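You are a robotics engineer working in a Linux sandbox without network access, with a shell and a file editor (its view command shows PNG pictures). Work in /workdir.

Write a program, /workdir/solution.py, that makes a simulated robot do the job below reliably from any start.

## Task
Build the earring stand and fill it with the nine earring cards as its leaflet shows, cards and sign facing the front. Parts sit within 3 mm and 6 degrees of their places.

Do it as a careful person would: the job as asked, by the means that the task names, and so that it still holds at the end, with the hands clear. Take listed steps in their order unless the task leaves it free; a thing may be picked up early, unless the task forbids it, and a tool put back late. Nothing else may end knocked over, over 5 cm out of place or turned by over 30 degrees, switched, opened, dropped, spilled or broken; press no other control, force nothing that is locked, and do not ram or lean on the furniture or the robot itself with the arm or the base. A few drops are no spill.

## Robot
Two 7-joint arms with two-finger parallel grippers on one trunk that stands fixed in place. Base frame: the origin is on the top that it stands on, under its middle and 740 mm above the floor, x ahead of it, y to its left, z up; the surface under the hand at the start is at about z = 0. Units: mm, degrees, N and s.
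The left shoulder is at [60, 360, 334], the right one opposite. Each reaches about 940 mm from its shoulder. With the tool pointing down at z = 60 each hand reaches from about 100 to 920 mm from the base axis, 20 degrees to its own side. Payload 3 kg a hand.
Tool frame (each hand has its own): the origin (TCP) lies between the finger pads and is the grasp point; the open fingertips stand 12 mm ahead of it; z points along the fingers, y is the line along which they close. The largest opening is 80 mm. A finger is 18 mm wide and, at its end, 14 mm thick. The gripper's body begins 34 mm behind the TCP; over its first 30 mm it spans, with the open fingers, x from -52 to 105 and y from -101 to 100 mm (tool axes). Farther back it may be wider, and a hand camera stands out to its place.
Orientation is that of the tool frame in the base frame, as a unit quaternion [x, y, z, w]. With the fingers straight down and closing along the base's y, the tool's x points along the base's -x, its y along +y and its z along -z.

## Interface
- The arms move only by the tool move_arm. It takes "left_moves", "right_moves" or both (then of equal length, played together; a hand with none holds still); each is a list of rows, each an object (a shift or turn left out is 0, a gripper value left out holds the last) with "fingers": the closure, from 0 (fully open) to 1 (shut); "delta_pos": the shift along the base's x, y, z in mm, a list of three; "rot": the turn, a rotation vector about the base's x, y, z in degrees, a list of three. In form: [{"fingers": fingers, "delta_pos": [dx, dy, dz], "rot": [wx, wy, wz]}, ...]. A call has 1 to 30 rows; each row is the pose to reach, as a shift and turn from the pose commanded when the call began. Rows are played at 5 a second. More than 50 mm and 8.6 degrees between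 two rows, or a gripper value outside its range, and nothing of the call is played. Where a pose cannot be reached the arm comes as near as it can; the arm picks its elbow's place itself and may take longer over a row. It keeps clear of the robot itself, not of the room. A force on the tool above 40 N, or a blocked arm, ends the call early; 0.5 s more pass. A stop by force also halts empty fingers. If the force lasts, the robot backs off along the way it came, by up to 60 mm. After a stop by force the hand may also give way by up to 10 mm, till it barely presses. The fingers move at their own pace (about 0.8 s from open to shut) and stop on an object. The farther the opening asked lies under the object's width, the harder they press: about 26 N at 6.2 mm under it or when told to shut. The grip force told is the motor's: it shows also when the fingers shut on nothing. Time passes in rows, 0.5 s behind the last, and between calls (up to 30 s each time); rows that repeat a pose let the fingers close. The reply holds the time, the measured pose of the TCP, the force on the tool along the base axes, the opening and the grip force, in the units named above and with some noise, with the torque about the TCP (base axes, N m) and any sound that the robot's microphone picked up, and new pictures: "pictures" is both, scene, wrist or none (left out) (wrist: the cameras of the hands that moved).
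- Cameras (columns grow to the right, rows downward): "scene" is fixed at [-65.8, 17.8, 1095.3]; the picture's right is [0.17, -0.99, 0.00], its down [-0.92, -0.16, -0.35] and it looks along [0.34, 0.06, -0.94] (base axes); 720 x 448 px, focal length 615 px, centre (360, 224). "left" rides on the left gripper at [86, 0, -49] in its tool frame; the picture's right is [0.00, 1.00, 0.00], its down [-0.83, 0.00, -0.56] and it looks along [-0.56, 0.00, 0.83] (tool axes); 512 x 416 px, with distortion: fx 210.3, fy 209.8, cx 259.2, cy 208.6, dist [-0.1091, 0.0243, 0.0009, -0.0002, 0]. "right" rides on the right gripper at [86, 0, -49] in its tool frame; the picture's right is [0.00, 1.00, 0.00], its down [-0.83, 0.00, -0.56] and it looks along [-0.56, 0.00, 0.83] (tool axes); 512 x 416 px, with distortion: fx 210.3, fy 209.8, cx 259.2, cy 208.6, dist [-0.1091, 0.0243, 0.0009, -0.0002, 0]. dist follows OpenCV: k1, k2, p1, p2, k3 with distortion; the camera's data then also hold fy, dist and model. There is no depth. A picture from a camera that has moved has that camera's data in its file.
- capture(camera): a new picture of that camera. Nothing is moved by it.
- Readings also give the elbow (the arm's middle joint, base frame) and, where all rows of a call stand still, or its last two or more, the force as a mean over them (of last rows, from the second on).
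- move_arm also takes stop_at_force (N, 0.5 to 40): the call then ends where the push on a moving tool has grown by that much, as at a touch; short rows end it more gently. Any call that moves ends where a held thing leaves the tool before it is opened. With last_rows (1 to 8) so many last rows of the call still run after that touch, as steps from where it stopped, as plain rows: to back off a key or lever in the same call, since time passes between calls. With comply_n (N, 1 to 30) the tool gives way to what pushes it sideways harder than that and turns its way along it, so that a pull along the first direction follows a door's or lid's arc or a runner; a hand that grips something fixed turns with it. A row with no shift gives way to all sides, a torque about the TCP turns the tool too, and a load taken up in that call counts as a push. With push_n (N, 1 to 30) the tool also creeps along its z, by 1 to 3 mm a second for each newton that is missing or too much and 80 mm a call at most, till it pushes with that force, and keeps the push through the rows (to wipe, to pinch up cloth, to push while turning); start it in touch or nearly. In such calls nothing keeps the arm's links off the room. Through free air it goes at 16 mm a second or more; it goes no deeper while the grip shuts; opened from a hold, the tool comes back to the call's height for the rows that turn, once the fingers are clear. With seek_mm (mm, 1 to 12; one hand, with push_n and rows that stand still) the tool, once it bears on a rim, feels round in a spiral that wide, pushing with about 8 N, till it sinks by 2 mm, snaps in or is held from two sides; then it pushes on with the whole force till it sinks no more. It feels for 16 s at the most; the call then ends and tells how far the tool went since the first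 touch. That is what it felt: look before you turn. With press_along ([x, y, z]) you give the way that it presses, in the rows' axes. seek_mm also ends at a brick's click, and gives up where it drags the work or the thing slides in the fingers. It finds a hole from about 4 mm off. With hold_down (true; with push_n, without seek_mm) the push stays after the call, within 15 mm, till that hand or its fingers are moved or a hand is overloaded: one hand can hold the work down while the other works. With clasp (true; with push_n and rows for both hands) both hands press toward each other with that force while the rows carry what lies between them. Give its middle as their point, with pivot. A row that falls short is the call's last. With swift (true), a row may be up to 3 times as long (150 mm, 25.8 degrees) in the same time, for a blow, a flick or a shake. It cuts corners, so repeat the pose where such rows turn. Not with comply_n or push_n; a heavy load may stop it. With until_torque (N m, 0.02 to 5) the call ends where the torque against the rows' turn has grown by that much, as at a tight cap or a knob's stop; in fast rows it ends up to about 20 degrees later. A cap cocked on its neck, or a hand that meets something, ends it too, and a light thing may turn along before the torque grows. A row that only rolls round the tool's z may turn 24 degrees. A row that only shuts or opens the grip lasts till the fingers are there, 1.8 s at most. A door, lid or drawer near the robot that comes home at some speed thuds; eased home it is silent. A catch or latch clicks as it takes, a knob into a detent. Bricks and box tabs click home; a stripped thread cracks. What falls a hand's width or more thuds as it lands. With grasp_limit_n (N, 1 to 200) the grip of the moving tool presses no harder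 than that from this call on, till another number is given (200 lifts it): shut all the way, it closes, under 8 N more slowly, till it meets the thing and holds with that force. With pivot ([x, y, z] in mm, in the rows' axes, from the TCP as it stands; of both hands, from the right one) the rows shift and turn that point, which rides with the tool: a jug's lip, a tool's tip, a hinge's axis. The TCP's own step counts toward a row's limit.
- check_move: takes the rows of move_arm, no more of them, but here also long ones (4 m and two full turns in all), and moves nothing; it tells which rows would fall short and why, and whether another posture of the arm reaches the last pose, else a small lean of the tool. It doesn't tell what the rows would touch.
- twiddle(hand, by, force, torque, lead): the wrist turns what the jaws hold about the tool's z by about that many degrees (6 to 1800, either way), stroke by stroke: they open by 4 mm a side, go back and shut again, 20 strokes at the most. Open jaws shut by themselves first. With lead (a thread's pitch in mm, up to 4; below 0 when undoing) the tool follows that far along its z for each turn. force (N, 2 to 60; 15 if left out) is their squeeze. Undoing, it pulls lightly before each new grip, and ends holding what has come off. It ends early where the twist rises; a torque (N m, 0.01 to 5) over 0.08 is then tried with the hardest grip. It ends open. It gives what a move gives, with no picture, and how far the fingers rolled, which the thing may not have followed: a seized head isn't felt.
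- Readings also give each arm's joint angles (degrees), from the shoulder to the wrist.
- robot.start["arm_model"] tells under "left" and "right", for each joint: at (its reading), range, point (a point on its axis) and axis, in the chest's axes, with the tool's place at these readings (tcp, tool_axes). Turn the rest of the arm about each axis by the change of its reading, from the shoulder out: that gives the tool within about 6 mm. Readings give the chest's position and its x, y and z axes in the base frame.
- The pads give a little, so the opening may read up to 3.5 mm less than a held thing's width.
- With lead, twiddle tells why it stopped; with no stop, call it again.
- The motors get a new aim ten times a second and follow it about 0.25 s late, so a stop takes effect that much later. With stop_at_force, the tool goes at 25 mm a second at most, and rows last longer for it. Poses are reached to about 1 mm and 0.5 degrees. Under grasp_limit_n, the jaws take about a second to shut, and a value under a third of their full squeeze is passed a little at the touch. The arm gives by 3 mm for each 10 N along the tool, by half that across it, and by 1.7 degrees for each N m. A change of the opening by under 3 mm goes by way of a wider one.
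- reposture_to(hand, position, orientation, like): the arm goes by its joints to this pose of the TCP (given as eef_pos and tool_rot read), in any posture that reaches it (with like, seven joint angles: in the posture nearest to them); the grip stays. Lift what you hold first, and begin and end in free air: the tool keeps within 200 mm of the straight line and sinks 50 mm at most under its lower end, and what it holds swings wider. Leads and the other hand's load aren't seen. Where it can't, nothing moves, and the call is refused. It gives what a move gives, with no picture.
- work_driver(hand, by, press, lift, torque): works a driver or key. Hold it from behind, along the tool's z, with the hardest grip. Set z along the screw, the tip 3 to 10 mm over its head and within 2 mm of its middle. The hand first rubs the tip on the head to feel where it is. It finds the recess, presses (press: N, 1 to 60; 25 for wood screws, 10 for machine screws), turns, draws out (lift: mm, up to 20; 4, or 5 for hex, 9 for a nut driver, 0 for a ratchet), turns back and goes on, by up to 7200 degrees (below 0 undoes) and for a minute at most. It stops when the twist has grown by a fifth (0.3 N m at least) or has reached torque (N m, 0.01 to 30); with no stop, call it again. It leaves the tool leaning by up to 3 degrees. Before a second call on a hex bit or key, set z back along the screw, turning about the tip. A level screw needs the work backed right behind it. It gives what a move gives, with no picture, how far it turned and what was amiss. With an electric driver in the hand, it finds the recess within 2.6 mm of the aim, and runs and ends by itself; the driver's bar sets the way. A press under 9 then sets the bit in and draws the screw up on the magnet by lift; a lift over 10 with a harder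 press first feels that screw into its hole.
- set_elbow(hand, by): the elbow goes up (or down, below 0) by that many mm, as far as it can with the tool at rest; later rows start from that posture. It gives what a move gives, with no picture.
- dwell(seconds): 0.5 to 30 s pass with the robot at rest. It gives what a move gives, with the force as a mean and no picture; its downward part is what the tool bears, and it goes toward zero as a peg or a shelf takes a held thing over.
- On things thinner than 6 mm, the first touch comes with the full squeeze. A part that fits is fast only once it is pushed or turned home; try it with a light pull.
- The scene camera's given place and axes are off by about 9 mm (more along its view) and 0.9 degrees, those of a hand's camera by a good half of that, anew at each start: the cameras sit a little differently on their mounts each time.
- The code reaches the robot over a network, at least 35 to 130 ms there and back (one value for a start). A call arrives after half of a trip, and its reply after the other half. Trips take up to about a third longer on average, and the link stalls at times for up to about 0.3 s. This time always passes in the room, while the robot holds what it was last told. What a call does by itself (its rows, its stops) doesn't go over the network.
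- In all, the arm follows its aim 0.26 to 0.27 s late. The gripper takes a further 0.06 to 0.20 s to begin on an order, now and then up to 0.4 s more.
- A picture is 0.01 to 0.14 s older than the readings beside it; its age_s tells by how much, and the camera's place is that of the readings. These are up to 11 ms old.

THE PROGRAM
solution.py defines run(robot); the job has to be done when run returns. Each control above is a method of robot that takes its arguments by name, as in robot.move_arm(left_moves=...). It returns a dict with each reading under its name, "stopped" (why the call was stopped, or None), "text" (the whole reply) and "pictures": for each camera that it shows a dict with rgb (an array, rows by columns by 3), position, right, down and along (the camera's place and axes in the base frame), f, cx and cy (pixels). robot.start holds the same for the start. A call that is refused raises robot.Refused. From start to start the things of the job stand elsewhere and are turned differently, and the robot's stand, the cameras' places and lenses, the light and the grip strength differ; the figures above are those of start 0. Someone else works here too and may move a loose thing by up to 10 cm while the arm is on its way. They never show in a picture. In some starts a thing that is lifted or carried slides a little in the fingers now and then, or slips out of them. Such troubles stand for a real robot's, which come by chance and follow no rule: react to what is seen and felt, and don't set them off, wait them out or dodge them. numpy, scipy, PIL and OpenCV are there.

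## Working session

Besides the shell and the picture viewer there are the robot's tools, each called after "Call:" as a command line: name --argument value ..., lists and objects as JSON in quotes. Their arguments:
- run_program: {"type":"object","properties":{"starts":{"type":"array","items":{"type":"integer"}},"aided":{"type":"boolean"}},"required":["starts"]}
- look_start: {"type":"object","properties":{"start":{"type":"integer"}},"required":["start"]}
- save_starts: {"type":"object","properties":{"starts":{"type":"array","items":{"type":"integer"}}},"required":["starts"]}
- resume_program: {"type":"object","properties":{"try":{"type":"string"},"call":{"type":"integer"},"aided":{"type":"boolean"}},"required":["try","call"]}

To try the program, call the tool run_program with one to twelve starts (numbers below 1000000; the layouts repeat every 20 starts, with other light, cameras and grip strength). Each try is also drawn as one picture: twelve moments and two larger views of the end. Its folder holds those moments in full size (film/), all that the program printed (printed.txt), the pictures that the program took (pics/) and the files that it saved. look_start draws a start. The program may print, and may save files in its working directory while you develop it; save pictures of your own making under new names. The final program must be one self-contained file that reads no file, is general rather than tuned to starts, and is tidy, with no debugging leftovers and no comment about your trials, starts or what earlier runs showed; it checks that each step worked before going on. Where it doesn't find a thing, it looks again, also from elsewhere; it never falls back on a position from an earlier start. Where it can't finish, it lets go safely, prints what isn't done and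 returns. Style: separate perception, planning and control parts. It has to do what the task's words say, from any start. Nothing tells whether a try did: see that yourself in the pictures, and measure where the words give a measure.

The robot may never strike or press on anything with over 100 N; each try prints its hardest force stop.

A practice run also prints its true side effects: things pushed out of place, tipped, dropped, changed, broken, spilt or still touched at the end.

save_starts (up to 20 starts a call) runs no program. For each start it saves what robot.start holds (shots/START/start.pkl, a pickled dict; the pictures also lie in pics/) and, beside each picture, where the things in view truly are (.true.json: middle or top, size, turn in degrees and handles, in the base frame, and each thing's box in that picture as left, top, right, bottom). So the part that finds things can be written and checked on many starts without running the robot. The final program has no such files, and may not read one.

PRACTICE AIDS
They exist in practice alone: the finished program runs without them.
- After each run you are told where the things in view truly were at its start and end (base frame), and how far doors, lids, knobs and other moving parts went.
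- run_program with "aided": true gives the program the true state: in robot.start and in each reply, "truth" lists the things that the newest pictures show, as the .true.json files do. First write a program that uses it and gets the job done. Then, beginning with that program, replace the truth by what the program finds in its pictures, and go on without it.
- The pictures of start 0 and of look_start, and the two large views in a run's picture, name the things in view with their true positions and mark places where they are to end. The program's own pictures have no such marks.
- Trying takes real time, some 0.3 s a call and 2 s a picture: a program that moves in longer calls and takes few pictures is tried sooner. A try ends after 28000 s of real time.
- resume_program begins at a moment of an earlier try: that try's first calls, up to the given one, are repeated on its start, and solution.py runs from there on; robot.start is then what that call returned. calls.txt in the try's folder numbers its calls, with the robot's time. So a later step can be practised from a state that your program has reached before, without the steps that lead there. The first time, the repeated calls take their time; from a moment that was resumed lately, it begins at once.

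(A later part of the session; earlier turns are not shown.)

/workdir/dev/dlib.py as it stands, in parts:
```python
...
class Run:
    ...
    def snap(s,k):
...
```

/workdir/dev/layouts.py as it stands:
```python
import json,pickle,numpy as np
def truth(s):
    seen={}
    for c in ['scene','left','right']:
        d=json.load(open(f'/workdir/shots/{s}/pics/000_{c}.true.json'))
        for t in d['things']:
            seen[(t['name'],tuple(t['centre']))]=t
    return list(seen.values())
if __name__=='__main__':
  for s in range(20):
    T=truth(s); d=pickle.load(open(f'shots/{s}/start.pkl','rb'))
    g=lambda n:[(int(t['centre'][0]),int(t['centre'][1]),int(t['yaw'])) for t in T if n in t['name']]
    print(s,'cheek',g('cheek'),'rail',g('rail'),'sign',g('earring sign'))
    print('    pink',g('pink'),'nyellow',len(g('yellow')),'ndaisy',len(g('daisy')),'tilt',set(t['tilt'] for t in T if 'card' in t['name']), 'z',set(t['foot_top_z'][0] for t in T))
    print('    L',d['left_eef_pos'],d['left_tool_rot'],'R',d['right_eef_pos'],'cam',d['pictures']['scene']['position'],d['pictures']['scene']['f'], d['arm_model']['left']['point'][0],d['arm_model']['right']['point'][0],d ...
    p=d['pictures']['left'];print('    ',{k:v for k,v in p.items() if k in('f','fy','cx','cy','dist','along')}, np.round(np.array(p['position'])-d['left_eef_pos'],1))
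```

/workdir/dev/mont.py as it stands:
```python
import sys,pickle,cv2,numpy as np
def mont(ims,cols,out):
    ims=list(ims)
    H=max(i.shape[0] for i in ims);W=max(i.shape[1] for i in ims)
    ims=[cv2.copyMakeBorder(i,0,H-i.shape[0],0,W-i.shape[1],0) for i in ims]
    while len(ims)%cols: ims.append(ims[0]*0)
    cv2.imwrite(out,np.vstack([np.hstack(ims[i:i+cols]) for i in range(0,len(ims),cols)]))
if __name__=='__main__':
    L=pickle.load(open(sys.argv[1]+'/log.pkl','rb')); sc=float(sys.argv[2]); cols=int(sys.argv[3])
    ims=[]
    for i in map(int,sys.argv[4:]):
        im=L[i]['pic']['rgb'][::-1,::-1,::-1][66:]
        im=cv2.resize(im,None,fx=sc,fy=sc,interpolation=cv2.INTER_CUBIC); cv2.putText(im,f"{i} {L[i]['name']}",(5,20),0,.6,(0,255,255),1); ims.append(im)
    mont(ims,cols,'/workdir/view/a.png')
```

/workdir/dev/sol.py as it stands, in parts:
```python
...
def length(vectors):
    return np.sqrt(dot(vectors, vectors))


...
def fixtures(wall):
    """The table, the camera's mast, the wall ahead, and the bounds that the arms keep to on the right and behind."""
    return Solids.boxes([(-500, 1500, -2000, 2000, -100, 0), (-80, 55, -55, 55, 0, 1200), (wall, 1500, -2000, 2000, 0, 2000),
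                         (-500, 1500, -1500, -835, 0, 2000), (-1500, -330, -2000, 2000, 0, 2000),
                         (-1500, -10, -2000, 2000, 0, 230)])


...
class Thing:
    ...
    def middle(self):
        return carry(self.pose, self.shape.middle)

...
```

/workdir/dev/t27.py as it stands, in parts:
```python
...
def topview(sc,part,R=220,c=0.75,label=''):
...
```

```bash
cd /workdir; cat dev/src/32_grasps.py; cat dev/dlib.py; cat dev/t28.py dev/t27.py dev/x_drop.py dev/x_go.py dev/mkres.py
```

```text
TILTS = both_ways(0, 8, 16, 21, 27, 35, 45, 60)
FEW_TILTS = both_ways(0, 25, 50)


@dataclass(eq=False)
class Grasp:
    """The tool's pose in a part's frame, the part's width between the fingers, and the opening to come with.
    With `rock` the hand comes leaning to one finger's side, and the closing fingers rock the part on its edge."""
    pose: np.ndarray
    width: float
    opening: float
    cost: float
    rock: float = 0.0

    @property
    def edgewise(self):
        """Whether the fingers hold a plate by its edges."""
        return self.width > 40


def pinches(along, across, width, points, tilts=FEW_TILTS, spare=20.0):
    """Yields grasps that come along one axis and close across another, at points (x, y, z, cost)."""
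    for (*point, cost), side, tilt in itertools.product(points, SIDES, tilts):
        pose = pose_of(point, np.c_[np.cross(side * across, along), side * across, along]) @ turn(y=tilt)
        yield Grasp(pose, width, min(width + spare, WIDEST), cost + (tilt / 40) ** 2)


def spread_out(x, offsets, z, cost=0.0):
    return [(x, y, z, cost + abs(y) / 25) for y in both_ways(*offsets)]


def cheek_grasps():
    yield from pinches(-Z, Y, 6, [(32, 0, 105, 0), (47, 0, 101, 0.7), (-14, 0, 74, 0.5), (-52, 0, 36, 2)], TILTS)
    yield from pinches(-X, Y, 6, [(51, 0, 100, 1), (51, 0, 65, 0), (51, 0, 32, 1)])
    yield from pinches(X, Y, 6, [(-51, 0, 32, 1)])
    yield from pinches(Z, Y, 6, [(-35, 0, 12, 1), (35, 0, 12, 1)])
    for side, (y, tilts, cost) in itertools.product(SIDES, ((1, both_ways(0, 25), 1), (FINGERTIP - 4, both_ways(0, 10), 3))):
        yield from pinches(-side * Y, X, 41.2, [(43, side * y, 101, cost)], tilts)
        yield from pinches(-side * Y, Z, 52, [(-38, side * y, 26, cost + 1)], tilts)


def rail_grasps():
    yield from pinches(-Z, X, 18, spread_out(0, (0, 20, 40, 60, 74), 17.5), both_ways(0, 8, 16, 25), 14)
    yield from pinches(Z, X, 18, spread_out(0, (0, 40, 70), 1.5), both_ways(0, 20), 14)
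    for side in SIDES:
        yield from pinches(-side * X, Z, 19, spread_out(8 * side, (0, 30, 70), 9.5), both_ways(0, 20), 14)


def post_grasps():
    for yaw in range(0, 180, 30):
        yield from pinches(-Z, radial(yaw), 12, [(0, 0, 196, 0)], both_ways(0, 12, 25, 45), 18)
        for side in SIDES:
            out = side * radial(yaw + 90)
            points = [(*(5 * out + z * Z), cost) for z, cost in ((194, 3), (106, 1), (50, 2))]
            yield from pinches(-out, radial(yaw), 12, points, both_ways(0, 20), 18)


def rocking(grasps):
    for grasp, rock in itertools.product(grasps, both_ways(7, 14, 20)):
        yield replace(grasp, rock=rock, opening=grasp.opening + abs(rock), cost=grasp.cost + abs(rock) / 5)


def sign_grasps():
    yield from pinches(-Z, X, 22, spread_out(0, (0, 20, 40), 27), TILTS, 18)
    yield from rocking(pinches(-Z, X, 22, spread_out(0, (0, 20, 40), 27), [0], 18))
    yield from pinches(Z, X, 22, spread_out(0, (0, 40), 9))
    for side in SIDES:
        yield from pinches(-side * Y, X, 22, [(0, 68 * side, 18, 2)])
        points = spread_out(5 * side, (0, 40, 70), 18) + spread_out(16 * side, (0, 40), 18, 2)
        yield from pinches(-side * X, Z, 36, points, spare=12)
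        yield from rocking(pinches(-side * X, Z, 36, points, [0], 12))


def card_grasps():
    yield from pinches(-Z, X, 1.5, spread_out(0, (0, 13), 62) + spread_out(0, (0, 13), 67, 0.8), TILTS)
    yield from pinches(Z, X, 1.5, spread_out(0, (0, 13), 2, 0.5))
    yield from pinches(-Z, Y, 50, [(0, 0, 56, 2)], spare=16)
    for side in SIDES:
        yield from pinches(-side * Y, X, 1.5, [(0, 21 * side, 60, 1), (0, 21 * side, 8, 1)])
        yield from pinches(-side * Y, X, 1.5, [(0, 24 * side, 65, 1.5)], both_ways(24, 30))
        for x, cost in ((2, 2), (FINGERTIP - 2, 4)):
            yield from pinches(-side * X, Y, 50, [(side * x, 0, z, cost) for z in (14, 33)], [0], 16)
            yield from pinches(-side * X, Z, 66, [(side * x, 0, 33, cost + 1)], [0])


def fitting(shape, grasps):
    """Those grasps at which nothing but the finger pads meets the part."""
    return [grasp for grasp in grasps
            if hand_room(Solids.join([HAND, CAMERA]), [grasp.pose], shape.solids)[0] > 4
            and (shape is POST or hand_room(finger_solids(grasp.width + 1), [grasp.pose], shape.solids)[0] > 0)]


@dataclass
class Handling:
    """How a kind of part is gripped and set in place."""
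    grasps: list
    yaws: tuple        # turns about its upright that leave it the same
    depth: float       # from the first touch down to its seat
    push: float        # the force in N at which a descent stops
    sight: tuple       # azimuth to either side, dip and distance for the other hand's camera
    play: tuple = (0.6, 0.6, 0.8, 1.0, 1.0, 0.6)     # how far it may shift and turn in its seat
    fall: float = 1.5                                # how far above its seat it may be let go


HANDLING = {
    CHEEK: Handling(fitting(CHEEK, cheek_grasps()), (0,), 20, 9.0, (75, 30, 170)),
    RAIL: Handling(fitting(RAIL, rail_grasps()), (0, 180), 13, 5.0, (55, 30, 230)),
    POST: Handling(fitting(POST, post_grasps()), tuple(range(0, 360, 30)), 20, 7.0, (100, 30, 190)),
    SIGN: Handling(fitting(SIGN, sign_grasps()), (0,), 20, 6.0, (50, 10, 190)),
    **dict.fromkeys(CARDS.values(), Handling(fitting(CARDS["hoop"], card_grasps()), (0,), 10, 3.5, (30, 25, 140),
                                             (0.6, 0.8, 0.8, 1.0, 3.0, 0.8), 3.5)),
}


def backed_off(tool, distance):
    return tool @ shift(z=-distance)


@functools.cache
def sharing(shape, grasp):
    """The grasps with which the other hand can come and hold a part that is held with this one."""
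    grasps = [other for other in HANDLING[shape].grasps if not other.rock]
    hand = hand_solids(grasp.opening).at([grasp.pose, backed_off(grasp.pose, 30)])
    free = []
    for opening in {other.opening for other in grasps}:
        alike = [other for other in grasps if other.opening == opening]
        for distance in (0, 30):
            tools = [backed_off(other.pose, distance) for other in alike]
            alike = tools and list(itertools.compress(alike, hand_room(hand_solids(opening), tools, hand, 8) > 7))
        free += alike
    return free
import os; os.environ['OMP_NUM_THREADS']=os.environ['OPENBLAS_NUM_THREADS']='1'
import sys,pickle,json,time,glob
sys.path.insert(0,'/workdir/dev')
import sol
from sol import *
from mont import mont
from layouts import truth
np.set_printoptions(suppress=True,precision=2,linewidth=200)
def leaflet_places(b): return list(itertools.chain(*leaflet_steps(b)))
def true_things(T):
    out=[]
    for t in T:
        n=t['name']; yaw=t['yaw']+90
        if 'cheek' in n: sh=CHEEK
        elif 'post' in n: sh=POST
        elif 'rail' in n: sh=RAIL
        elif 'earring sign' in n: sh=SIGN
        elif 'earring card' in n: sh=CARDS[[k for k in CARDS if k in n][0]]
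        elif 'stand base' in n: sh=BASE
        elif 'parts block' in n: sh=HOLDER
        elif 'card block' in n: sh=RACK
        else: continue
        out.append(Thing(n,sh,shift(*t['centre'])@turn(z=yaw)@turn(y=-t['tilt'] if 'earring card' in n else 0)@shift(*-sh.middle)))
    return out
def views_of(run):
    L=pickle.load(open(f'/workdir/runs/{run}/log.pkl','rb')); M={h:GIVEN_MOUNT.copy() for h in HANDS}; V=[]
    for e in L:
        p=e['pic'];h=e['hand']
        ax=Rotation.from_matrix(np.transpose([p[k] for k in('right','down','along')])).as_matrix()
        if 'read' in e:
            r=e['read'];o=OTHER[h]
            tool=pose_of(r[h+'_eef_pos'],ax@GIVEN_MOUNT[:3,:3].T); ot=pose_of(r[o+'_eef_pos'],Rotation.from_quat(r[o+'_tool_rot']).as_matrix())
            cover=Solids.join([Solids.join([HAND,finger_solids(r[h+'_width'])]).at(tool),hand_solids(r[o+'_width']).at(ot)])
        else: tool=pose_of(e['eef'][:3,3],ax@GIVEN_MOUNT[:3,:3].T); cover=Solids(**e['cover'])
        V.append(View(p,tool,M[h],cover)); V[-1].hand=h; V[-1].name=e['name']
    return V,M
def draw(view,subjects,things,sc=2,crop=True,pad=25,label=''):
    im=cv2.resize(np.clip(view.picture['rgb'][...,::-1]*(150/np.exp(view.table_colour[1])),0,255).astype('u1'),None,fx=sc,fy=sc,interpolation=cv2.INTER_CUBIC); P=[]
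    for t in subjects:
        l=Outline(t,view,things)
        if not len(l.point): continue
        l.measure(2.); m=l.misses(); P+=list(l.pixel)
        for p,w,e in zip(l.pixel,l.worth,m):
            c=(0,255,0) if w>.3 and abs(e)<.7 else (0,255,255) if w>.3 and abs(e)<1.3 else (0,0,255)
            q=np.round((p+.5)*sc-.5).astype(int); im[q[1],q[0]]=c
            if sc>=2: im[q[1]:q[1]+2,q[0]:q[0]+2]=c
    if crop and P:
        lo=np.maximum((np.min(P,0)-pad)*sc,0).astype(int);hi=((np.max(P,0)+pad)*sc).astype(int); im=im[lo[1]:hi[1],lo[0]:hi[0]]
    if view.pose[2,1]>0: im=im[::-1,::-1]
    im=im.copy(); cv2.putText(im,label,(3,14),0,.5,(0,255,255),1)
    return im
FLAT=lambda a,b:(a,a,0,0,0,b)
def face_rows(t,v,T):
    l=Outline(t,v,T)
    if not len(l.point): return []
    l.measure(2.); e=t.shape.edges; rows=[]; m=l.misses()
    for i in np.flatnonzero(l.worth>.5):
        k=np.flatnonzero((length(e.point-l.local[0][i])<1e-6))[0]; r={}
        for n in e.normals[k]:
            a=np.abs(n).argmax()
            key=('xyz'[a]+'+-'[int(n[a]<0)],round(e.point[k][a],2)) if abs(n[a])>.9999 and t.shape is not POST or a==2 else ('r',0)
            r[key]=r.get(key,0)+(dot(n,l.local[2][i])*l.scale[i])*(np.sign(n[a]) if key[0]!='r' else .5 if t.shape is POST else 1)
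        rows.append((r,m[i]))
    return rows
def faces(rows):
    keys=sorted({k for r,_ in rows for k in r}); A=np.array([[r.get(k,0) for k in keys] for r,_ in rows]); b=np.array([m for _,m in rows]); x=np.zeros(len(keys))
    for c in(2,1,.5,.5):
        w=1/(1+((b-A@x)/c)**2); H=(A.T*w)@A+np.eye(len(keys))*.3; x=np.linalg.solve(H,(A.T*w)@b)
    sd=np.sqrt(np.diag(np.linalg.inv(H)))
    print('  '.join(f'{k[0]}{k[1]:g}>{k[1]+d:.2f}' for k,d,s in zip(keys,x,sd) if s<.5))
def shape_of(k): return Shape('white',[k]) if isinstance(k,tuple) else CARDS[k] if k in CARDS else getattr(sol,k)
def things_of(L): return [Thing(n,shape_of(k),p.copy()) for n,k,p in L]
class Run:
    def __init__(s,n):
        s.dir='/workdir/runs/%03d_start%d'%tuple(map(int,n.split('_'))); s.d=pickle.load(open(s.dir+'/dbg.pkl','rb')); s.startno=int(s.dir.split('start')[1])
        s.pics=sorted((f for f in glob.glob(s.dir+'/pics/*.png') if '/000_' not in f),key=lambda f:int(os.path.basename(f).split('_')[0]))
        s.pics=s.pics[-len(s.d['views']):]; s.mounts=s.d['mounts']; s.things=things_of(s.d['things'])
    @functools.cache
    def tc(s,h):
        f=glob.glob(s.dir+f'/pics/000_{h}.png') or [s.pics[next(i for i,e in enumerate(s.d['views']) if e['hand']==h)]]
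        return table_colour_in(dict(rgb=cv2.imread(f[0])[...,::-1]))
    def view(s,i,mount=None):
        e=s.d['views'][i]; v=View(dict(e['pic'],rgb=cv2.imread(s.pics[i])[...,::-1].copy()),e['tool'],s.mounts[e['hand']] if mount is None else mount,Solids(**e['cover']),s.tc(e['hand'])); v.hand=e['hand']; v.index=i%len(s.pics); return v
    def fit(s,k,after=True):
        r=s.d['fits'][k]; T=things_of(r['before']); V=[s.view(i,m) for i,m in zip(r['views'],r['mounts'])]; f=Freedom(T[:r['n']],r['frame'],r['spread'],r.get('loose',1))
        for v,sl in zip(V,r['slack' if after else 'slack0']): v.slack=sl
        if after: f.set(r['six'])
        return f,V,T,[T[i] for i in r['anchors']]
    def snap(s,k):
        class R: start=s.d['start']
        e=s.d['snaps'][k]; d=Driver(R); sc=d.scene; sc.things=things_of(e['things']); sc.fixtures=Solids(**e['fixtures'])
        g=lambda i:None if i is None else sc.things[i]
        for t,c in zip(sc.things,e['carriers']): t.carrier=g(c)
        for h,a in e['arms'].items(): vars(sc.arms[h]).update(a,load=g(a['load']),grasp=a['grasp'] and Grasp(**a['grasp']))
        places=leaflet_places(sc.things[0]) if sc.things else []
        for p,i in zip(places,e['parts']): p.part=g(i)
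        return sc,places,next((p for p in places if p.name==e['place']),None)
def show_fits(r,ks,cols=4,W=400,H=330,after=True):
    ims=[]
    for k in ks:
        f,V,T,A=r.fit(k,after)
        for v in V:
            im=draw(v,f.things,T,sc=3,pad=30); c=min(W/im.shape[1],H/im.shape[0]); im=cv2.resize(im,None,fx=c,fy=c,interpolation=cv2.INTER_AREA)
            cv2.putText(im,f'{k}/{v.index}',(3,14),0,.5,(0,255,255),1); ims.append(im)
    mont(ims,cols,'/workdir/view/a.png')
def show_views(r,ks,cols=3,c=1):
    ims=[]
    for k in ks:
        v=r.view(k); ims.append(cv2.resize(draw(v,[],[],sc=1,label=f'{v.index} {v.hand}'),None,fx=c,fy=c,interpolation=cv2.INTER_AREA))
    mont(ims,cols,'/workdir/view/a.png')
from dlib import *
def tell(sc,part,place):
    t=time.time(); o=next(Relay(sc,part,place).fetches(),None); g=None if o else Relay(sc,part,place).drag()
    return 'fetch' if o else (g and (g[0].hand,float(round(g[1].cost,1)),str(carry(inverse(part.pose),g[1].tools[1][:3,3]).round()),str(g[1].tools[1][:3,2].round(1)),str((g[1].tools[-1]-g[1].tools[1])[:2,3].round()))),'%.0fs'%(time.time()-t)
if __name__=='__main__':
  r=Run('37_78')
  for k in (32,40,51):
    sc,_,place=r.snap(k); part=sc.things[17]
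    for a in sc.arms.values(): a.load=None
    print(k,place.name,part.middle,tell(sc,part,place))
  K=pickle.load(open('/tmp/keep_card.pkl','rb'))
  for n in (0,1,2,3,4,6,13,20):
    d,k,i,p,ok=K[n]; sc,places,place=Run(d).snap(k); part=sc.things[i]; part.pose=p; part.carrier=None
    for q in places:
        if q.shape in CARDS.values() and not q.part and q is not place:
            c=next(t for t in sc.things if t.shape is q.shape and t is not part and t.carrier is not q.base); c.pose=q.at_rest(); c.carrier=q.base; q.part=c
    print(n,place.name,tell(sc,part,place),flush=True)
# top views of kept fallen cases
from dlib import *
def topview(sc,part,R=220,c=0.75,label=''):
    im=np.full((int(2*R*c),int(2*R*c),3),235,'u1'); o=part.middle[:2]
    px=lambda P:np.round(np.c_[R-(P[:,1]-o[1]),R-(P[:,0]-o[0])]*c).astype('i4')
    L=[]
    for t in sc.things+[None]:
        S=t.shape.solids.at(t.pose) if t else sc.fixtures
        for m,a,h,rad in zip(S.middle,S.axes,S.half,S.radius):
            P=m+(lattice(*[(-1,1)]*3)*(h+rad))@a.T
            if P[:,2].max()>0.1: L.append((P[:,2].max()+1000*(t is part),P,t))
    for z,P,t in sorted(L,key=lambda x:x[0]):
        H=cv2.convexHull(px(P)); g=int(max(200-z,30)); cv2.fillConvexPoly(im,H,(0,0,255) if t is part else (g,g,g) if t else (200,150,100)); cv2.polylines(im,[H],True,(0,0,0))
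    for a in sc.arms.values(): cv2.circle(im,tuple(px(a.chain.shoulder[None])[0].tolist()),int(70*c),(0,150,0),2)
    cv2.putText(im,label,(3,14),0,.5,(255,0,0),1); return im
if __name__=='__main__':
    K=pickle.load(open('/tmp/keep_%s.pkl'%sys.argv[1],'rb')); ims=[]
    for n,(d,k,i,p,ok) in enumerate(K):
        if ok: continue
        sc,_,place=Run(d).snap(k); part=sc.things[i]; part.pose=p; ims.append(topview(sc,part,label=f'{n} {d} z{part.middle[2]:.0f}'))
    mont(ims,4,'/workdir/view/a.png')
_fetch=Builder.fetch
def _drop(d,arm):
    P('NOTE injected drop',arm.load.name,arm.load.middle.round(),'call',d.robot.n,'snap',snap('drop'))
    d.robot.move_arm(**{arm.hand+'_moves':[{'fingers':max(1-(arm.grasp.width+8)/WIDEST,0)}]*2})
    d.play(arm,[{'fingers':1}]*2,arm.aim)
def _dropping(s,part,arm,grasp,reach):
    DBG['drop_in']=-1; _fetch(s,part,arm,grasp,reach); d=s.driver
    if 'rng' not in DBG: DBG['rng']=np.random.default_rng(int(d.robot.start['pictures']['left']['rgb'].sum())); DBG['drops']=[]
    rng=DBG['rng']; kind=part.name.split()[-1]
    if arm.load and id(part) not in DBG['drops'] and rng.random()<DROP.get(kind,0):
        DBG['drops'].append(id(part)); DBG['drop_in']=rng.choice([0,0,1,1,2,3])
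        if DBG['drop_in']==0:
            goal=shift(*rng.uniform((-6,-6,0),(6,6,5)))@arm.aim
            if hand_room(arm.gripper(),[goal],s.scene.obstacles(arm))[0]>6: d.glide(arm,goal,10)
            _drop(d,arm)
Builder.fetch=_dropping
def _leg(r,d,arm,j):
    if arm.load and DBG.get('drop_in',-1)>0:
        DBG['drop_in']-=1
        if DBG['drop_in']==0: _drop(d,arm)
wrap(Driver,'turn_joints',_leg)
DROP=dict(cheek=.15,rail=.08,card=.17,post=.4,sign=.6)
def _go(robot):
    b,place=restore(robot)
    try:
        for step in b.steps:
            todo=[p for p in step if not p.part]
            for p in easiest_order(b.scene,todo)[1]: b.fill(p)
            if todo or place in step:
                for _ in range(3):
                    if b.inspect(): break
    except Trouble as e: print('Stopping',e)
    finally: b.wind_up()
run=debugged(_go)
# mkres.py RUN:SNAP ... -> dev/x_res.py : restores the scene of the snapshot whose joints match robot.start
from dlib import *
import base64,zlib
S=[]
for a in sys.argv[1:]:
    n,k=a.split(':'); r=Run(n); S.append(dict(e=r.d['snaps'][int(k)],start={k:r.d['start'][k] for k in('arm_model','chest position')},tc={h:r.tc(h) for h in HANDS},js=[c['after'] for c in r.d['calls'] if 'after' in c and abs(c['snap']-int(k))<2]))
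open('/workdir/dev/x_res.py','w').write('import base64,zlib\n_S=pickle.loads(zlib.decompress(base64.b64decode(%r)))\n'%base64.b64encode(zlib.compress(pickle.dumps(S)))+'''
def restore(robot):
    s=min(_S,key=lambda s:min(sum(np.abs(np.subtract(j[h],robot.start[h+'_joint angles'])).sum() for h in HANDS) for j in s['js'])); e=s['e']
    robot.start={**s['start'],**robot.start,'pictures':s['tc']}; globals()['table_colour_in']=lambda c,*a,_f=table_colour_in:_f(c,*a) if isinstance(c,dict) else c
    d=Driver(robot); b=Builder(d); sc=d.scene
    sh=lambda k:Shape('white',[k]) if isinstance(k,tuple) else CARDS[k] if k in CARDS else globals()[k]
    sc.things=[Thing(n,sh(k),p.copy()) for n,k,p in e['things']]; sc.fixtures=Solids(**e['fixtures']); g=lambda i:None if i is None else sc.things[i]
    for t,c in zip(sc.things,e['carriers']): t.carrier=g(c)
    for h,a in e['arms'].items(): vars(sc.arms[h]).update(mount=a['mount'],grip=a['grip'],load=g(a['load']),grasp=a['grasp'] and Grasp(**a['grasp']))
    b.base=sc.things[0]; b.steps=leaflet_steps(b.base); places=list(itertools.chain(*b.steps))
    for p,i in zip(places,e['parts']): p.part=g(i)
    DBG.update(scene=sc,builder=b,place=e['place']); d.rest()
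    if a:=sc.loaded_arm(): b.touched=a.load
    return b,next(p for p in places if p.name==e['place'])
''')
```

```bash
cd /workdir; for s in 83 84 86 87; do echo "=== $s"; grep -v flipped runs/040_start$s/dbg.txt | grep -E "^==|NOTE|TROUBLE|FETCH|HANDOVER|DELIVER|STOP|stop|SOUND|thud|NOROUTE" | tail -14 | cut -c1-220; done
```

```text
=== 83
NOTE truly [500.0, 66.0, 19.0] 61.0 97 off 0
NOTE not seated [190.11 -130.13 -0.22 -47.11 -68.08 5.12]
NOTE drag post [500. 66. 19.] left [0. 0. -1.] by [18. -68.] cost 1.4 call 1222 t 2115 snap 86
STOPPED 1230 move_arm stopped in row 7 (left hand): the force on the tool passed its limit at 40 N (the readings are from after the stop); the commanded pose is now the measured one
NOTE find_fallen post [517.79 -1.82 6. ] call 1231 t 2155 snap 87
NOTE found post [501.8 60.5 19.1] x [0.12 0.41 -0.91] z [-0.84 0.52 0.13] call 1278 t 2229 snap 88
NOTE truly [502.0, 60.0, 19.0] 57.0 97 off 1
NOTE not seated [192.22 -135.43 -0.17 -46.02 -68.85 3.59]
NOTE drag post [502. 61. 19.] right [0. 0. -1.] by [18. -68.] cost 1.5 call 1278 t 2229 snap 89
NOTE find_fallen post [519.89 -7.1 6. ] call 1288 t 2278 snap 90
NOTE found post [514.8 68.3 5.8] x [-0.1 -0.15 0.98] z [-0.83 0.56 0. ] call 1328 t 2342 snap 91
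NOTE truly [515.0, 68.0, 6.0] 56.0 90 off 0
NOTE not seated [203.81 -131.35 -0.28 -40.52 -80.49 -10.96]
TROUBLE in fill the left post could not be set in snap 92
=== 84
 FETCH post [455.62 -297.99 6. ] left grasp [0. 0. 196.] [0.18 -0.1 -0.98] w12 r0 cost 0.5 [61. 41. -2. 80. -5. 48. -153.] call 1220 t 1894 snap 80
 DELIVER left 3 cost 0.3 [50. 11. 7. 120. -17. 44. -111.] call 1233 t 1919 snap 81
== inspect call 1252 t 1952 snap 82
== sign call 1268 t 1979 snap 83
 FETCH sign [417.26 156.89 -0. ] left grasp [0. 0. 27.] [0. 0. -1.] w22 r0 cost 0.3 [29. 20. 0. 152. -1. 8. -53.] call 1268 t 1979 snap 84
 DELIVER left 3 cost 0.4 [85. 5. -34. 123. 4. 52. -41.] call 1281 t 2007 snap 85
STOPPED 1282 reposture_to stopped (left hand): the held thing left the tool; the commanded pose is now the measured one
TEXT 1282 reposture_to heard: thud
TROUBLE in deliver the sign slipped out of the fingers snap 86
NOTE find_fallen sign [412.49 -67.24 18.68] call 1282 t 2010 snap 87
NOTE found sign [454. 6.9 11.1] x [-0.01 0. 1. ] z [-0.99 0.15 -0.01] call 1326 t 2071 snap 88
NOTE truly [454.0, 7.0, 11.0] -99.0 90 off 0
NOTE not seated [71.47 73.89 -186.64 -7. -90.59 -6.74]
TROUBLE in fill the sign could not be set in snap 89
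=== 86
== right post call 1342 t 2088 snap 74
 FETCH post [384.36 -134.79 6. ] left grasp [0. 0. 196.] [0. 0. -1.] w12 r0 cost 0.1 [60. 16. -3. 117. 1. 46. -3.] call 1342 t 2088 snap 75
 DELIVER left 3 cost 0.1 [54. 1. -5. 131. 0. 47. -11.] call 1355 t 2112 snap 76
== inspect call 1375 t 2145 snap 77
== sign call 1392 t 2168 snap 78
 FETCH sign [455.69 217.27 0. ] left grasp [0. -20. 27.] [0. 0. -1.] w22 r-20 cost 5.5 [-27. 29. 39. 145. -114. 21. 27.] call 1392 t 2168 snap 79
 DELIVER left 3 cost 0.4 [37. -5. 9. 136. 1. 50. -45.] call 1406 t 2201 snap 80
NOTE injected drop sign [468. 228. 120.] call 1407 snap 81
TROUBLE in deliver the sign slipped out of the fingers snap 82
NOTE find_fallen sign [468.19 227.77 38.62] call 1409 t 2205 snap 83
NOTE found sign [432.1 239.5 11.1] x [0. -0. -1.] z [1. 0.01 0. ] call 1450 t 2264 snap 84
NOTE truly [432.0, 239.0, 11.0] -90.0 90 off 0
NOTE not seated [14.19 208.51 -186.97 -0.4 89.71 0.31]
TROUBLE in fill the sign could not be set in snap 85
=== 87
== inspect call 1184 t 1897 snap 77
== sign call 1204 t 1923 snap 78
 FETCH sign [459.78 275.35 0. ] left grasp [0. 0. 27.] [0. 0. -1.] w22 r-7 cost 2.1 [17. 20. -5. 156. -7. -3. -71.] call 1204 t 1923 snap 79
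 DELIVER left 3 cost 0.2 [50. -8. -5. 138. -1. 50. -45.] call 1218 t 1954 snap 80
NOTE injected drop sign [399. 30. 396.] call 1219 snap 81
TEXT 1220 move_arm heard: thud, thud
TROUBLE in deliver the sign slipped out of the fingers snap 82
NOTE find_fallen sign [399.32 30.17 18.33] call 1221 t 1959 snap 83
TROUBLE in find_fallen the sign is not to be found snap 84
NOTE find_fallen sign [399.32 30.17 18.33] call 1263 t 2026 snap 85
NOTE found sign [468.3 33. 10.9] x [0. 0. -1.] z [0.99 -0.16 -0. ] call 1310 t 2107 snap 86
NOTE truly [468.0, 33.0, 11.0] -99.0 90 off 0
NOTE not seated [51.07 5.15 -187.08 7.29 89.79 -7.12]
TROUBLE in fill the sign could not be set in snap 87
```

```bash
cd /workdir; dev/py - <<'E'
from dlib import *
from t27 import topview
ims=[]
for d,k,name in (('40_83',86,'post'),('40_83',92,'post'),('40_84',89,'sign'),('40_85',42,'hoop'),('40_86',85,'sign'),('40_87',87,'sign')):
    sc,_,place=Run(d).snap(k)
    part=[t for t in sc.things if name in t.name and not t.carrier][0]
    print(d,part.middle,[ (t.name,t.middle.round(),t.shape.size.round()) for t in sc.things if length(t.middle-part.middle)<220 and t.carrier is None and t is not part])
    ims.append(topview(sc,part,R=250,c=0.9,label=d))
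print(sc.fixtures.middle,sc.fixtures.half)
mont(ims,3,'/workdir/view/a.png')
E
ls runs/040_start84 runs/040_start84/film
```

```text
40_83 [499.67  65.8   19.14] [('base', array([329.,  81.,  13.]), array([170, 230,  26]))]
40_83 [514.79  68.35   5.85] [('base', array([329.,  81.,  13.]), array([170, 230,  26]))]
40_84 [454.01   6.86  11.11] [('base', array([330., -70.,  13.]), array([170, 230,  26]))]
runs/040_start84:
calls.txt
dbg.pkl
dbg.txt
film
film.png
pics
printed.txt
solution.py

runs/040_start84/film:
00_0s.png
01_46s.png
02_108s.png
03_181s.png
04_298s.png
05_457s.png
06_751s.png
07_929s.png
08_1145s.png
09_1411s.png
10_1739s.png
11_2092s.pngTraceback (most recent call last):
  File "<stdin>", line 6, in <module>
IndexError: list index out of range
```

View /workdir/view/a.png

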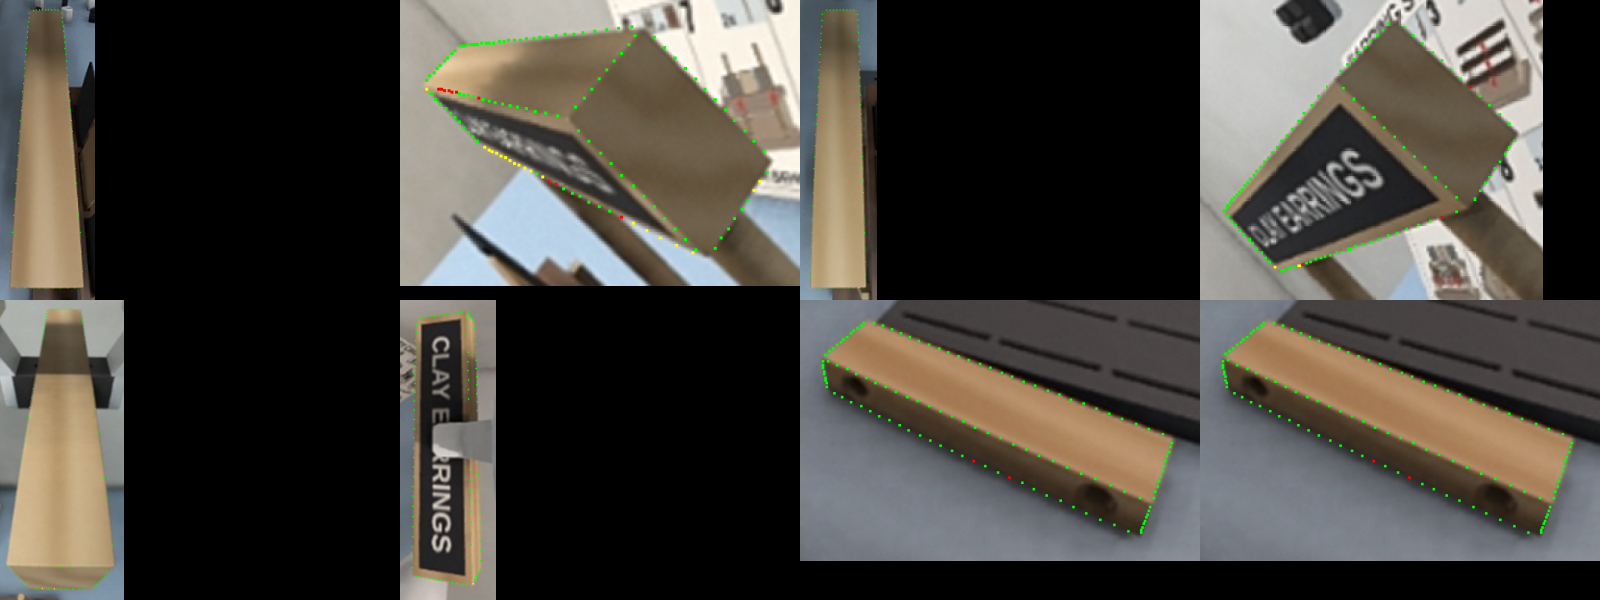

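```bash
cd /workdir; grep -v flipped runs/040_start85/dbg.txt | grep -E "^==|NOTE|TROUBLE|FETCH|HANDOVER|DELIVER|STOP|stop|SOUND|thud|NOROUTE" | tail -22 | cut -c1-220; dev/py - <<'E'
from dlib import *
from t27 import topview
ims=[]
for d,k,name in (('40_83',86,'post'),('40_83',92,'post'),('40_84',89,'sign'),('40_85',42,'hoop'),('40_86',85,'sign'),('40_87',87,'sign')):
    sc,_,place=Run(d).snap(k)
    part=min([t for t in sc.things if name in t.name],key=lambda t:t.middle[2])
    print(d,part.middle,part.carrier and part.carrier.name,[ (t.name,t.middle.round(),t.shape.size.round()) for t in sc.things if length(t.middle-part.middle)<220 and t.carrier is None and t is not part])
    ims.append(topview(sc,part,R=250,c=0.9,label=d))
print(sc.fixtures.middle,sc.fixtures.half)
mont(ims,3,'/workdir/view/a.png')
E
```

```text
NOTE unlike 473 [42. -52. -36. 105. -63. 171. -135.] [27. -45. -33. 108. -63. 160. -146.]
NOTE found hoop card [218.5 148.7 37.9] x [0.62 0.04 0.78] z [-0.78 -0.05 0.62] call 490 t 766 snap 29
NOTE truly [220.0, 149.0, 34.0] -87.0 51 off 4
NOTE not seated [-123.84 278.83 -104.62 1.35 -51.52 3.37]
 FETCH hoop card [244.32 150.17 17.38] right grasp [0. 0. 56.] [-0.77 0. -0.64] w50 r0 cost 1.1 [30. 36. 41. 128. -49. 33. -75.] call 490 t 766 snap 30
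 HANDOVER from right grasp [0. 0. 2.] [0. 0. 1.] w1.5 r0 at [511.52 -25.22 220.47] cost 1.9 1.9 call 500 t 789 snap 31
TEXT 531 move_arm heard: thud
 HANDOVER from left grasp [0. 13. 62.] [0. 0. -1.] w1.5 r0 at [504.59 30.22 230. ] cost 1.6 2.4 call 532 t 836 snap 32
TROUBLE in examine the hoop card can't be made out in the fingers snap 33
 HANDOVER from left grasp [0. -13. 62.] [0. 0. -1.] w1.5 r0 at [515.41 30.22 230. ] cost 1.5 1.7 call 555 t 863 snap 34
NOTE examine right call 581 t 902 snap 35
 DELIVER right 3 cost 0.3 [35. -18. 1. 158. 0. 40. -55.] call 611 t 939 snap 36
== inspect call 649 t 991 snap 37
== middle card on the middle rail call 669 t 1016 snap 38
 FETCH hoop card [199.02 145.09 5. ] right grasp [0. 0. 67.] [0. 0. -1.] w1.5 r0 cost 1.1 [22. 36. 49. 129. -49. 36. 15.] call 669 t 1016 snap 39
TROUBLE in fetch the fingers missed the hoop card snap 40
NOTE find_fallen hoop card [196.52 145.96 37.9 ] call 683 t 1058 snap 41
NOTE unlike 744 [104. -50. 35. 119. -40. 133. 33.] [113. -46. 32. 118. -42. 137. 39.]
NOTE found hoop card [486.3 -22.5 4.6] x [-0.01 -0. 1. ] z [0.01 -1. -0. ] call 770 t 1179 snap 42
NOTE truly [486.0, -23.0, 3.0] 0.0 90 off 2
NOTE not seated [164.86 80.9 -83.41 69.36 -69.52 69.92]
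TROUBLE in fill the middle card on the middle rail could not be set in snap 43
40_83 [499.67  65.8   19.14] None [('base', array([329.,  81.,  13.]), array([170, 230,  26]))]
40_83 [514.79  68.35   5.85] None [('base', array([329.,  81.,  13.]), array([170, 230,  26]))]
40_84 [454.01   6.86  11.11] None [('base', array([330., -70.,  13.]), array([170, 230,  26]))]
40_85 [486.25 -22.46   4.56] card block [('base', array([330., -70.,  13.]), array([170, 230,  26]))]
40_86 [432.08 239.47  11.12] None [('leaflet', array([625., 284., 104.]), array([152, 454, 315])), ('card block', array([346., 304.,   9.]), array([123., 189.,  17.]))]
40_87 [468.32  33.02  10.92] None [('base', array([329.,  31.,  13.]), array([170, 230,  26])), ('parts block', array([ 391., -155.,   13.]), array([190,  80,  26]))]
[[  500.      0.    -50. ]
 [  -12.5     0.    600. ]
 [ 1119.5     0.   1000. ]
 [  500.  -1167.5  1000. ]
 [ -915.      0.   1000. ]
 [ -755.      0.    115. ]
 [  274.5  -769.     19. ]
 [  271.5  -536.5    19. ]
 [  276.   -835.     19. ]
 [  277.5  -466.     19. ]
 [  333.   -647.5    19. ]
 [  316.5  -901.     19. ]
 [  345.   -838.     19. ]
 [  343.5  -464.5    19. ]
 [  346.5  -766.     19. ]
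 [  345.   -536.5    19. ]
 [  415.5  -835.     19. ]
 [  415.5  -533.5    19. ]
 [  417.   -767.5    19. ]
 [  415.5  -464.5    19. ]] [[1000.  2000.    50. ]
 [  67.5   55.   600. ]
 [ 380.5 2000.  1000. ]
 [1000.   332.5 1000. ]
 [ 585.  2000.  1000. ]
 [ 745.  2000.   115. ]
 [  23.5   25.    19. ]
 [  17.5   17.5   19. ]
 [  16.    22.    19. ]
 [  14.5   13.    19. ]
 [  55.    62.5   19. ]
 [  17.5   28.    19. ]
 [  22.    28.    19. ]
 [  17.5   17.5   19. ]
 [  14.5   19.    19. ]
 [  10.    14.5   19. ]
 [  20.5   28.    19. ]
 [  14.5   17.5   19. ]
 [  10.    20.5   19. ]
 [   8.5   14.5   19. ]]
```

View /workdir/view/a.png

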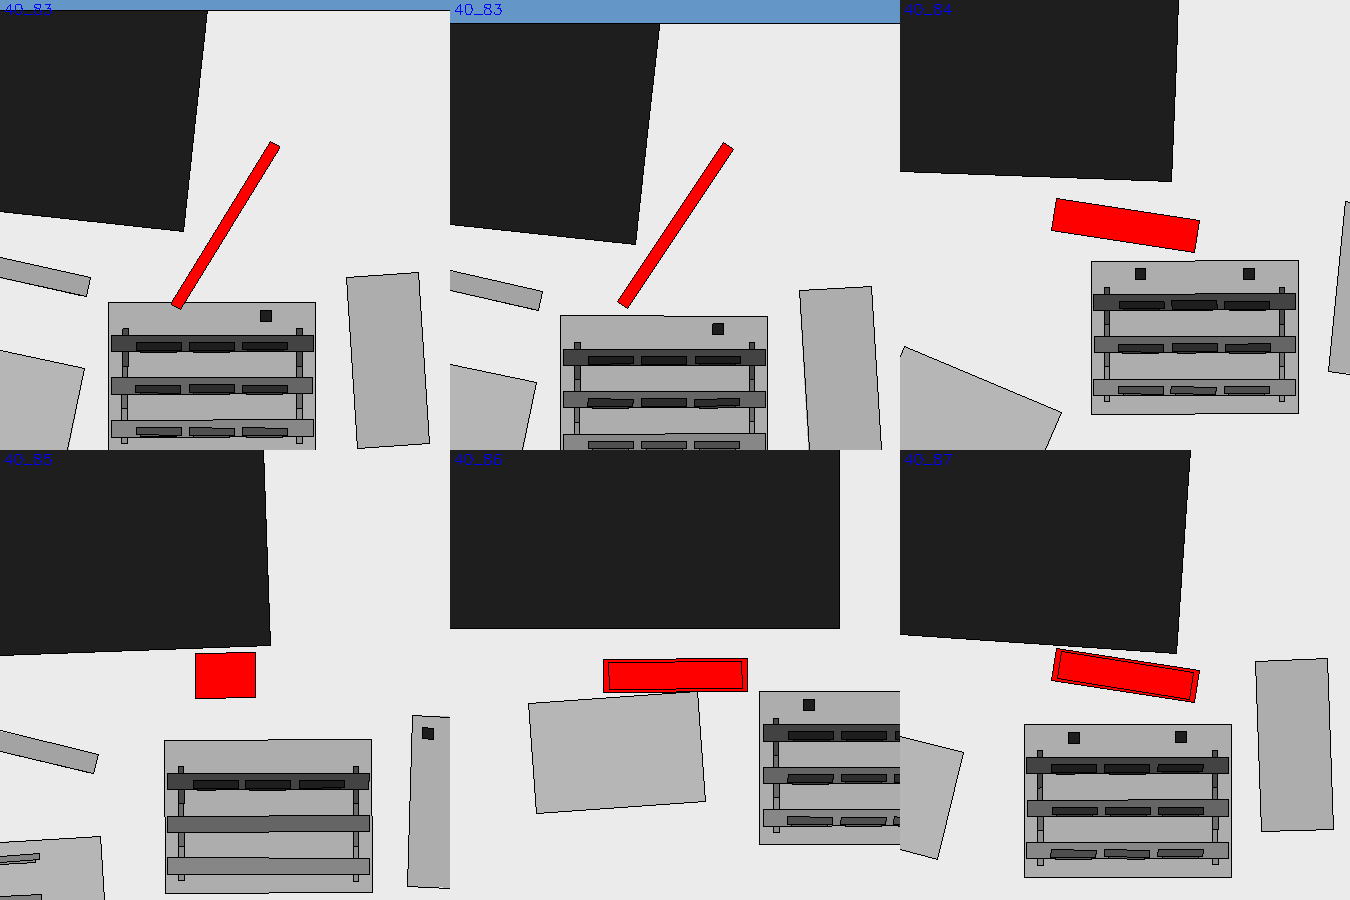

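```bash
cd /workdir; cat dev/src/10_shapes.py | sed -n 60,180p; grep -n -i leaflet dev/src/*.py
```

```text
class Shape:
    """A kind of thing: boxes, less hollows, of one material. Its flips are the turns about its middle
    that leave its outline as it is, so that only its markings tell them apart; its near flips change the outline
    but little. Its trim has other colours."""

    def __init__(self, material, boxes, hollows=(), edges=(), markings=(), flips=(), near_flips=(), trim=()):
        self.material, self.markings = material, markings
        self.core, self.hollows, self.trim = map(Solids.boxes, (boxes, hollows, trim))
        self.solids = Solids.join([self.core, self.trim])
        spans = np.reshape(boxes, (-1, 3, 2))
        self.low, self.high = spans[..., 0].min(0), spans[..., 1].max(0)
        self.middle, self.size = (self.low + self.high) / 2, self.high - self.low
        self.corners = lattice(*zip(self.low, self.high))
        self.flips, self.near_flips = ([turn_about(self.middle, *flip) for flip in kind] for kind in (flips, near_flips))
        rows = [row for span in boxes for row in box_edges(span, 1)]
        rows += [row for span in hollows for row in box_edges(span, -1)]
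        self.edges = Edges(*map(np.array, zip(*self.convex(rows), *edges)))
        inner = np.random.default_rng(0).uniform(0.1, 0.9, (200, 3)) * (self.high - self.low) + self.low
        self.inner = inner[self.holds(inner) & (self.trim.distances(inner) > 2).all(1)][:100]

    def holds(self, points):
        return ((self.core.distances(points) <= 0).any(1)) & ~(self.hollows.distances(points) <= 0).any(1)

    def convex(self, rows):
        point, _, normals, _ = map(np.array, zip(*rows))
        full = [self.holds(point + 0.1 * (a * normals[:, 0] + b * normals[:, 1])) for a in (-1, 1) for b in (-1, 1)]
        return itertools.compress(rows, full[0] & ~np.any(full[1:], axis=0))


def rod_shape(material, radius, height):
    shape = Shape(material, [(-radius, radius, -radius, radius, 0, height)])
    shape.edges = Edges(*map(np.array, zip(*rod_edges(radius, height))))
    shape.core = Solids.boxes([])
    return shape


def card_shape(material, earrings, boldness):
    front = Marking(-X, earrings, lattice([-1], both_ways(6, 20), (13, 53)), boldness)
    return Shape(material, [(-0.75, 0.75, -25, 25, 0, 66)], markings=[front], flips=HALF_TURNS, near_flips=[(90, 0, 0)],
                 trim=[(-4.5, 0, -20, 20, 19, 49)])


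STEPS = ((-47, 52), (0, 86), (47, 120))
CARD_PITCH = 59
CARD_AT_REST = shift(0.4) @ turn(y=-4.5)

BASE = Shape("walnut", [(-85, 85, -115, 115, 0, 26)],
             [(-59.2, 42.2, 97 * side - 3.45, 97 * side + 3.45, 6, 26) for side in SIDES],
             [row for side in SIDES for row in hole_edges((70, 60 * side, 26), 6.3)],
             [Marking(Z, lattice((68, 72), both_ways(60), [26]), lattice([70], both_ways(45, 75), [26])),
              Marking(Z, lattice((-54, -48), both_ways(97), [26]), lattice([-51], both_ways(87, 107), [26]))],
             flips=[(0, 0, 180)])
CHEEK = Shape("birch", [(-50, 50, -3, 3, 0, 20), (-63.5, -24.7, -3, 3, 20, 52), (-24.7, 22.3, -3, 3, 20, 86),
                        (22.3, 63.5, -3, 3, 20, 120)], [(x - 9.5, x + 9.5, -3, 3, z - 8, z) for x, z in STEPS],
              near_flips=[(-127.3, 0, 127.3)])
RAIL = Shape("walnut", [(-9, 9, -112, 112, 0, 19)],
             [(-9, 9, 97 * side - 3.75, 97 * side + 3.75, 0, 5) for side in SIDES]
             + [(-2.7, 2.7, CARD_PITCH * k - 27, CARD_PITCH * k + 27, 9, 19) for k in (-1, 0, 1)],
             markings=[Marking(Z, lattice([0], both_ways(0, 15, 44, 59, 74), [18.5]),
                               lattice(both_ways(6), both_ways(0, 30, 59, 100), [19])),
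                       Marking(-Z, lattice(both_ways(0, 4), both_ways(97), [1]), lattice([0], both_ways(87, 107), [0]))],
             flips=[(0, roll, 0) for roll in (90, 180, 270)])
POST = rod_shape("birch", 6, 212)
SIGN = Shape("birch", [(-11, 11, -80, 80, 0, 36)],
             markings=[Marking(-X, lattice([-11], range(-66, 67, 12), (9, 27)), lattice([-11], both_ways(77), (2, 10, 18, 26, 34))),
                       *(Marking(-Z, *(lattice(both_ways(2), both_ways(y), [0]) + 60 * side * Y for y in (2, 10)))
                         for side in SIDES)],
             flips=HALF_TURNS, near_flips=[(0, 90, 0)], trim=[(-11.1, -11, -74, 74, 3, 33)])
PENDANTS, STUDS = lattice([-2], both_ways(6, 7, 16, 17), (23, 25)), lattice([-3], both_ways(11, 12), range(44, 48))
CARDS = {"hoop": card_shape("black", PENDANTS, 5.5), "drop": card_shape("kraft", PENDANTS, 2.0),
         "daisy": card_shape("white", np.r_[PENDANTS + Z, STUDS], 1.0)}
HOLDER = Shape("grey", [(-95, 95, -40, 40, 0, 26)], trim=[(-75, 82, y - 4, y + 4, 25.9, 26) for y in both_ways(22)])
RACK = Shape("grey", [(-61.5, 61.5, -94.3, 94.3, 0, 17)], trim=[(x - 3, x + 3, -86, 86, 16.9, 17) for x in both_ways(0, 45)])
LEAFLET = Shape("white", [(-2, 150, -227, 227, 0, 315)])
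LEAFLET_LEAN = 28

HAND = Solids.boxes([(-20, 20, -95, 95, -45, -35), (-24, 24, -102, 102, -82, -45), (-33, 33, -102, 102, -125, -82),
                     (-53, -20, -19, 19, -82, -45)])
CAMERA = Solids.boxes([(72, 111, -22, 22, -84, -46), (25, 80, -12, 12, -101, -68)])
FINGERTIP, FINGER_FLANK = 12.0, 9.0
WIDEST = 80.0


def fixtures(wall):
    """The table, the camera's mast, the wall ahead, and the bounds that the arms keep to on the right and behind."""
    return Solids.boxes([(-500, 1500, -2000, 2000, -100, 0), (-80, 55, -55, 55, 0, 1200), (wall, 1500, -2000, 2000, 0, 2000),
                         (-500, 1500, -1500, -835, 0, 2000), (-1500, -330, -2000, 2000, 0, 2000),
                         (-1500, -10, -2000, 2000, 0, 230)])


def finger_solids(opening, tip=FINGERTIP):
    spans = ((0, 14, -7, tip), (6, 21, -15, -7), (12, 27, -36, -15))
    return Solids.boxes([(-10, 10, side * (opening / 2 + inner), side * (opening / 2 + outer), back, front)
                         for side in SIDES for inner, outer, back, front in spans])


def hand_solids(opening, tip=FINGERTIP):
    return Solids.join([HAND, CAMERA, finger_solids(opening, tip)])


@dataclass(eq=False)
class Thing:
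    """Something in the room. `carrier` is the block or the base that it stands in, and moves with.
    `open_flips` are those of its shape's flips that no picture has ruled out yet."""
    name: str
    shape: Shape
    pose: np.ndarray
    carrier: "Thing" = None
    open_flips: list = ()

    @property
    def middle(self):
        return carry(self.pose, self.shape.middle)

    @property
    def corners(self):
        return carry(self.pose, self.shape.corners)


def solids_of(things):
    return Solids.join(thing.shape.solids.at(thing.pose) for thing in things)
dev/src/00_geometry.py:1:"""Builds the earring stand and fills it with its nine cards, as the leaflet shows.
dev/src/10_shapes.py:133:LEAFLET = Shape("white", [(-2, 150, -227, 227, 0, 315)])
dev/src/10_shapes.py:134:LEAFLET_LEAN = 28
dev/src/22_find.py:72:    def leaflets(self):
dev/src/22_find.py:75:        half, limit = LEAFLET.high[1] - 12, self.far_edge() - 90
dev/src/22_find.py:83:        return [Thing("leaflet", LEAFLET, frame @ turn(y=LEAFLET_LEAN))
dev/src/22_find.py:174:        backdrops += [(None if shape is LEAFLET else shape.material, shape.solids.at(thing.pose).grown(1)),
dev/src/33_places.py:2:LEAFLET_ROWS = (("hoop", "drop", "hoop"), ("daisy", "hoop", "daisy"), ("drop", "daisy", "drop"))
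dev/src/33_places.py:85:def leaflet_steps(base):
dev/src/33_places.py:86:    """The places that each of the leaflet's steps fills."""
dev/src/33_places.py:93:            for rail, kinds, leans in zip(rails[::-1], LEAFLET_ROWS, CARD_LEANS)]
dev/src/50_survey.py:5:# Until the table has been seen, the arms keep out of where the tallest parts and the leaflets could be.
dev/src/50_survey.py:14:    """Finds the kit, the leaflets and how the cameras sit on the hands, and finds things again that have moved."""
dev/src/50_survey.py:130:            if not thing.carrier and thing is not without and thing.shape is not LEAFLET:
dev/src/50_survey.py:155:        scene.things += chart.leaflets()
dev/src/51_build.py:9:    """Fills the places of the stand in the leaflet's order. `touched` is the part that a hand was last at,
dev/src/51_build.py:14:        self.base, self.steps = None, leaflet_steps(None)
dev/src/51_build.py:271:        self.steps = leaflet_steps(self.base)
```

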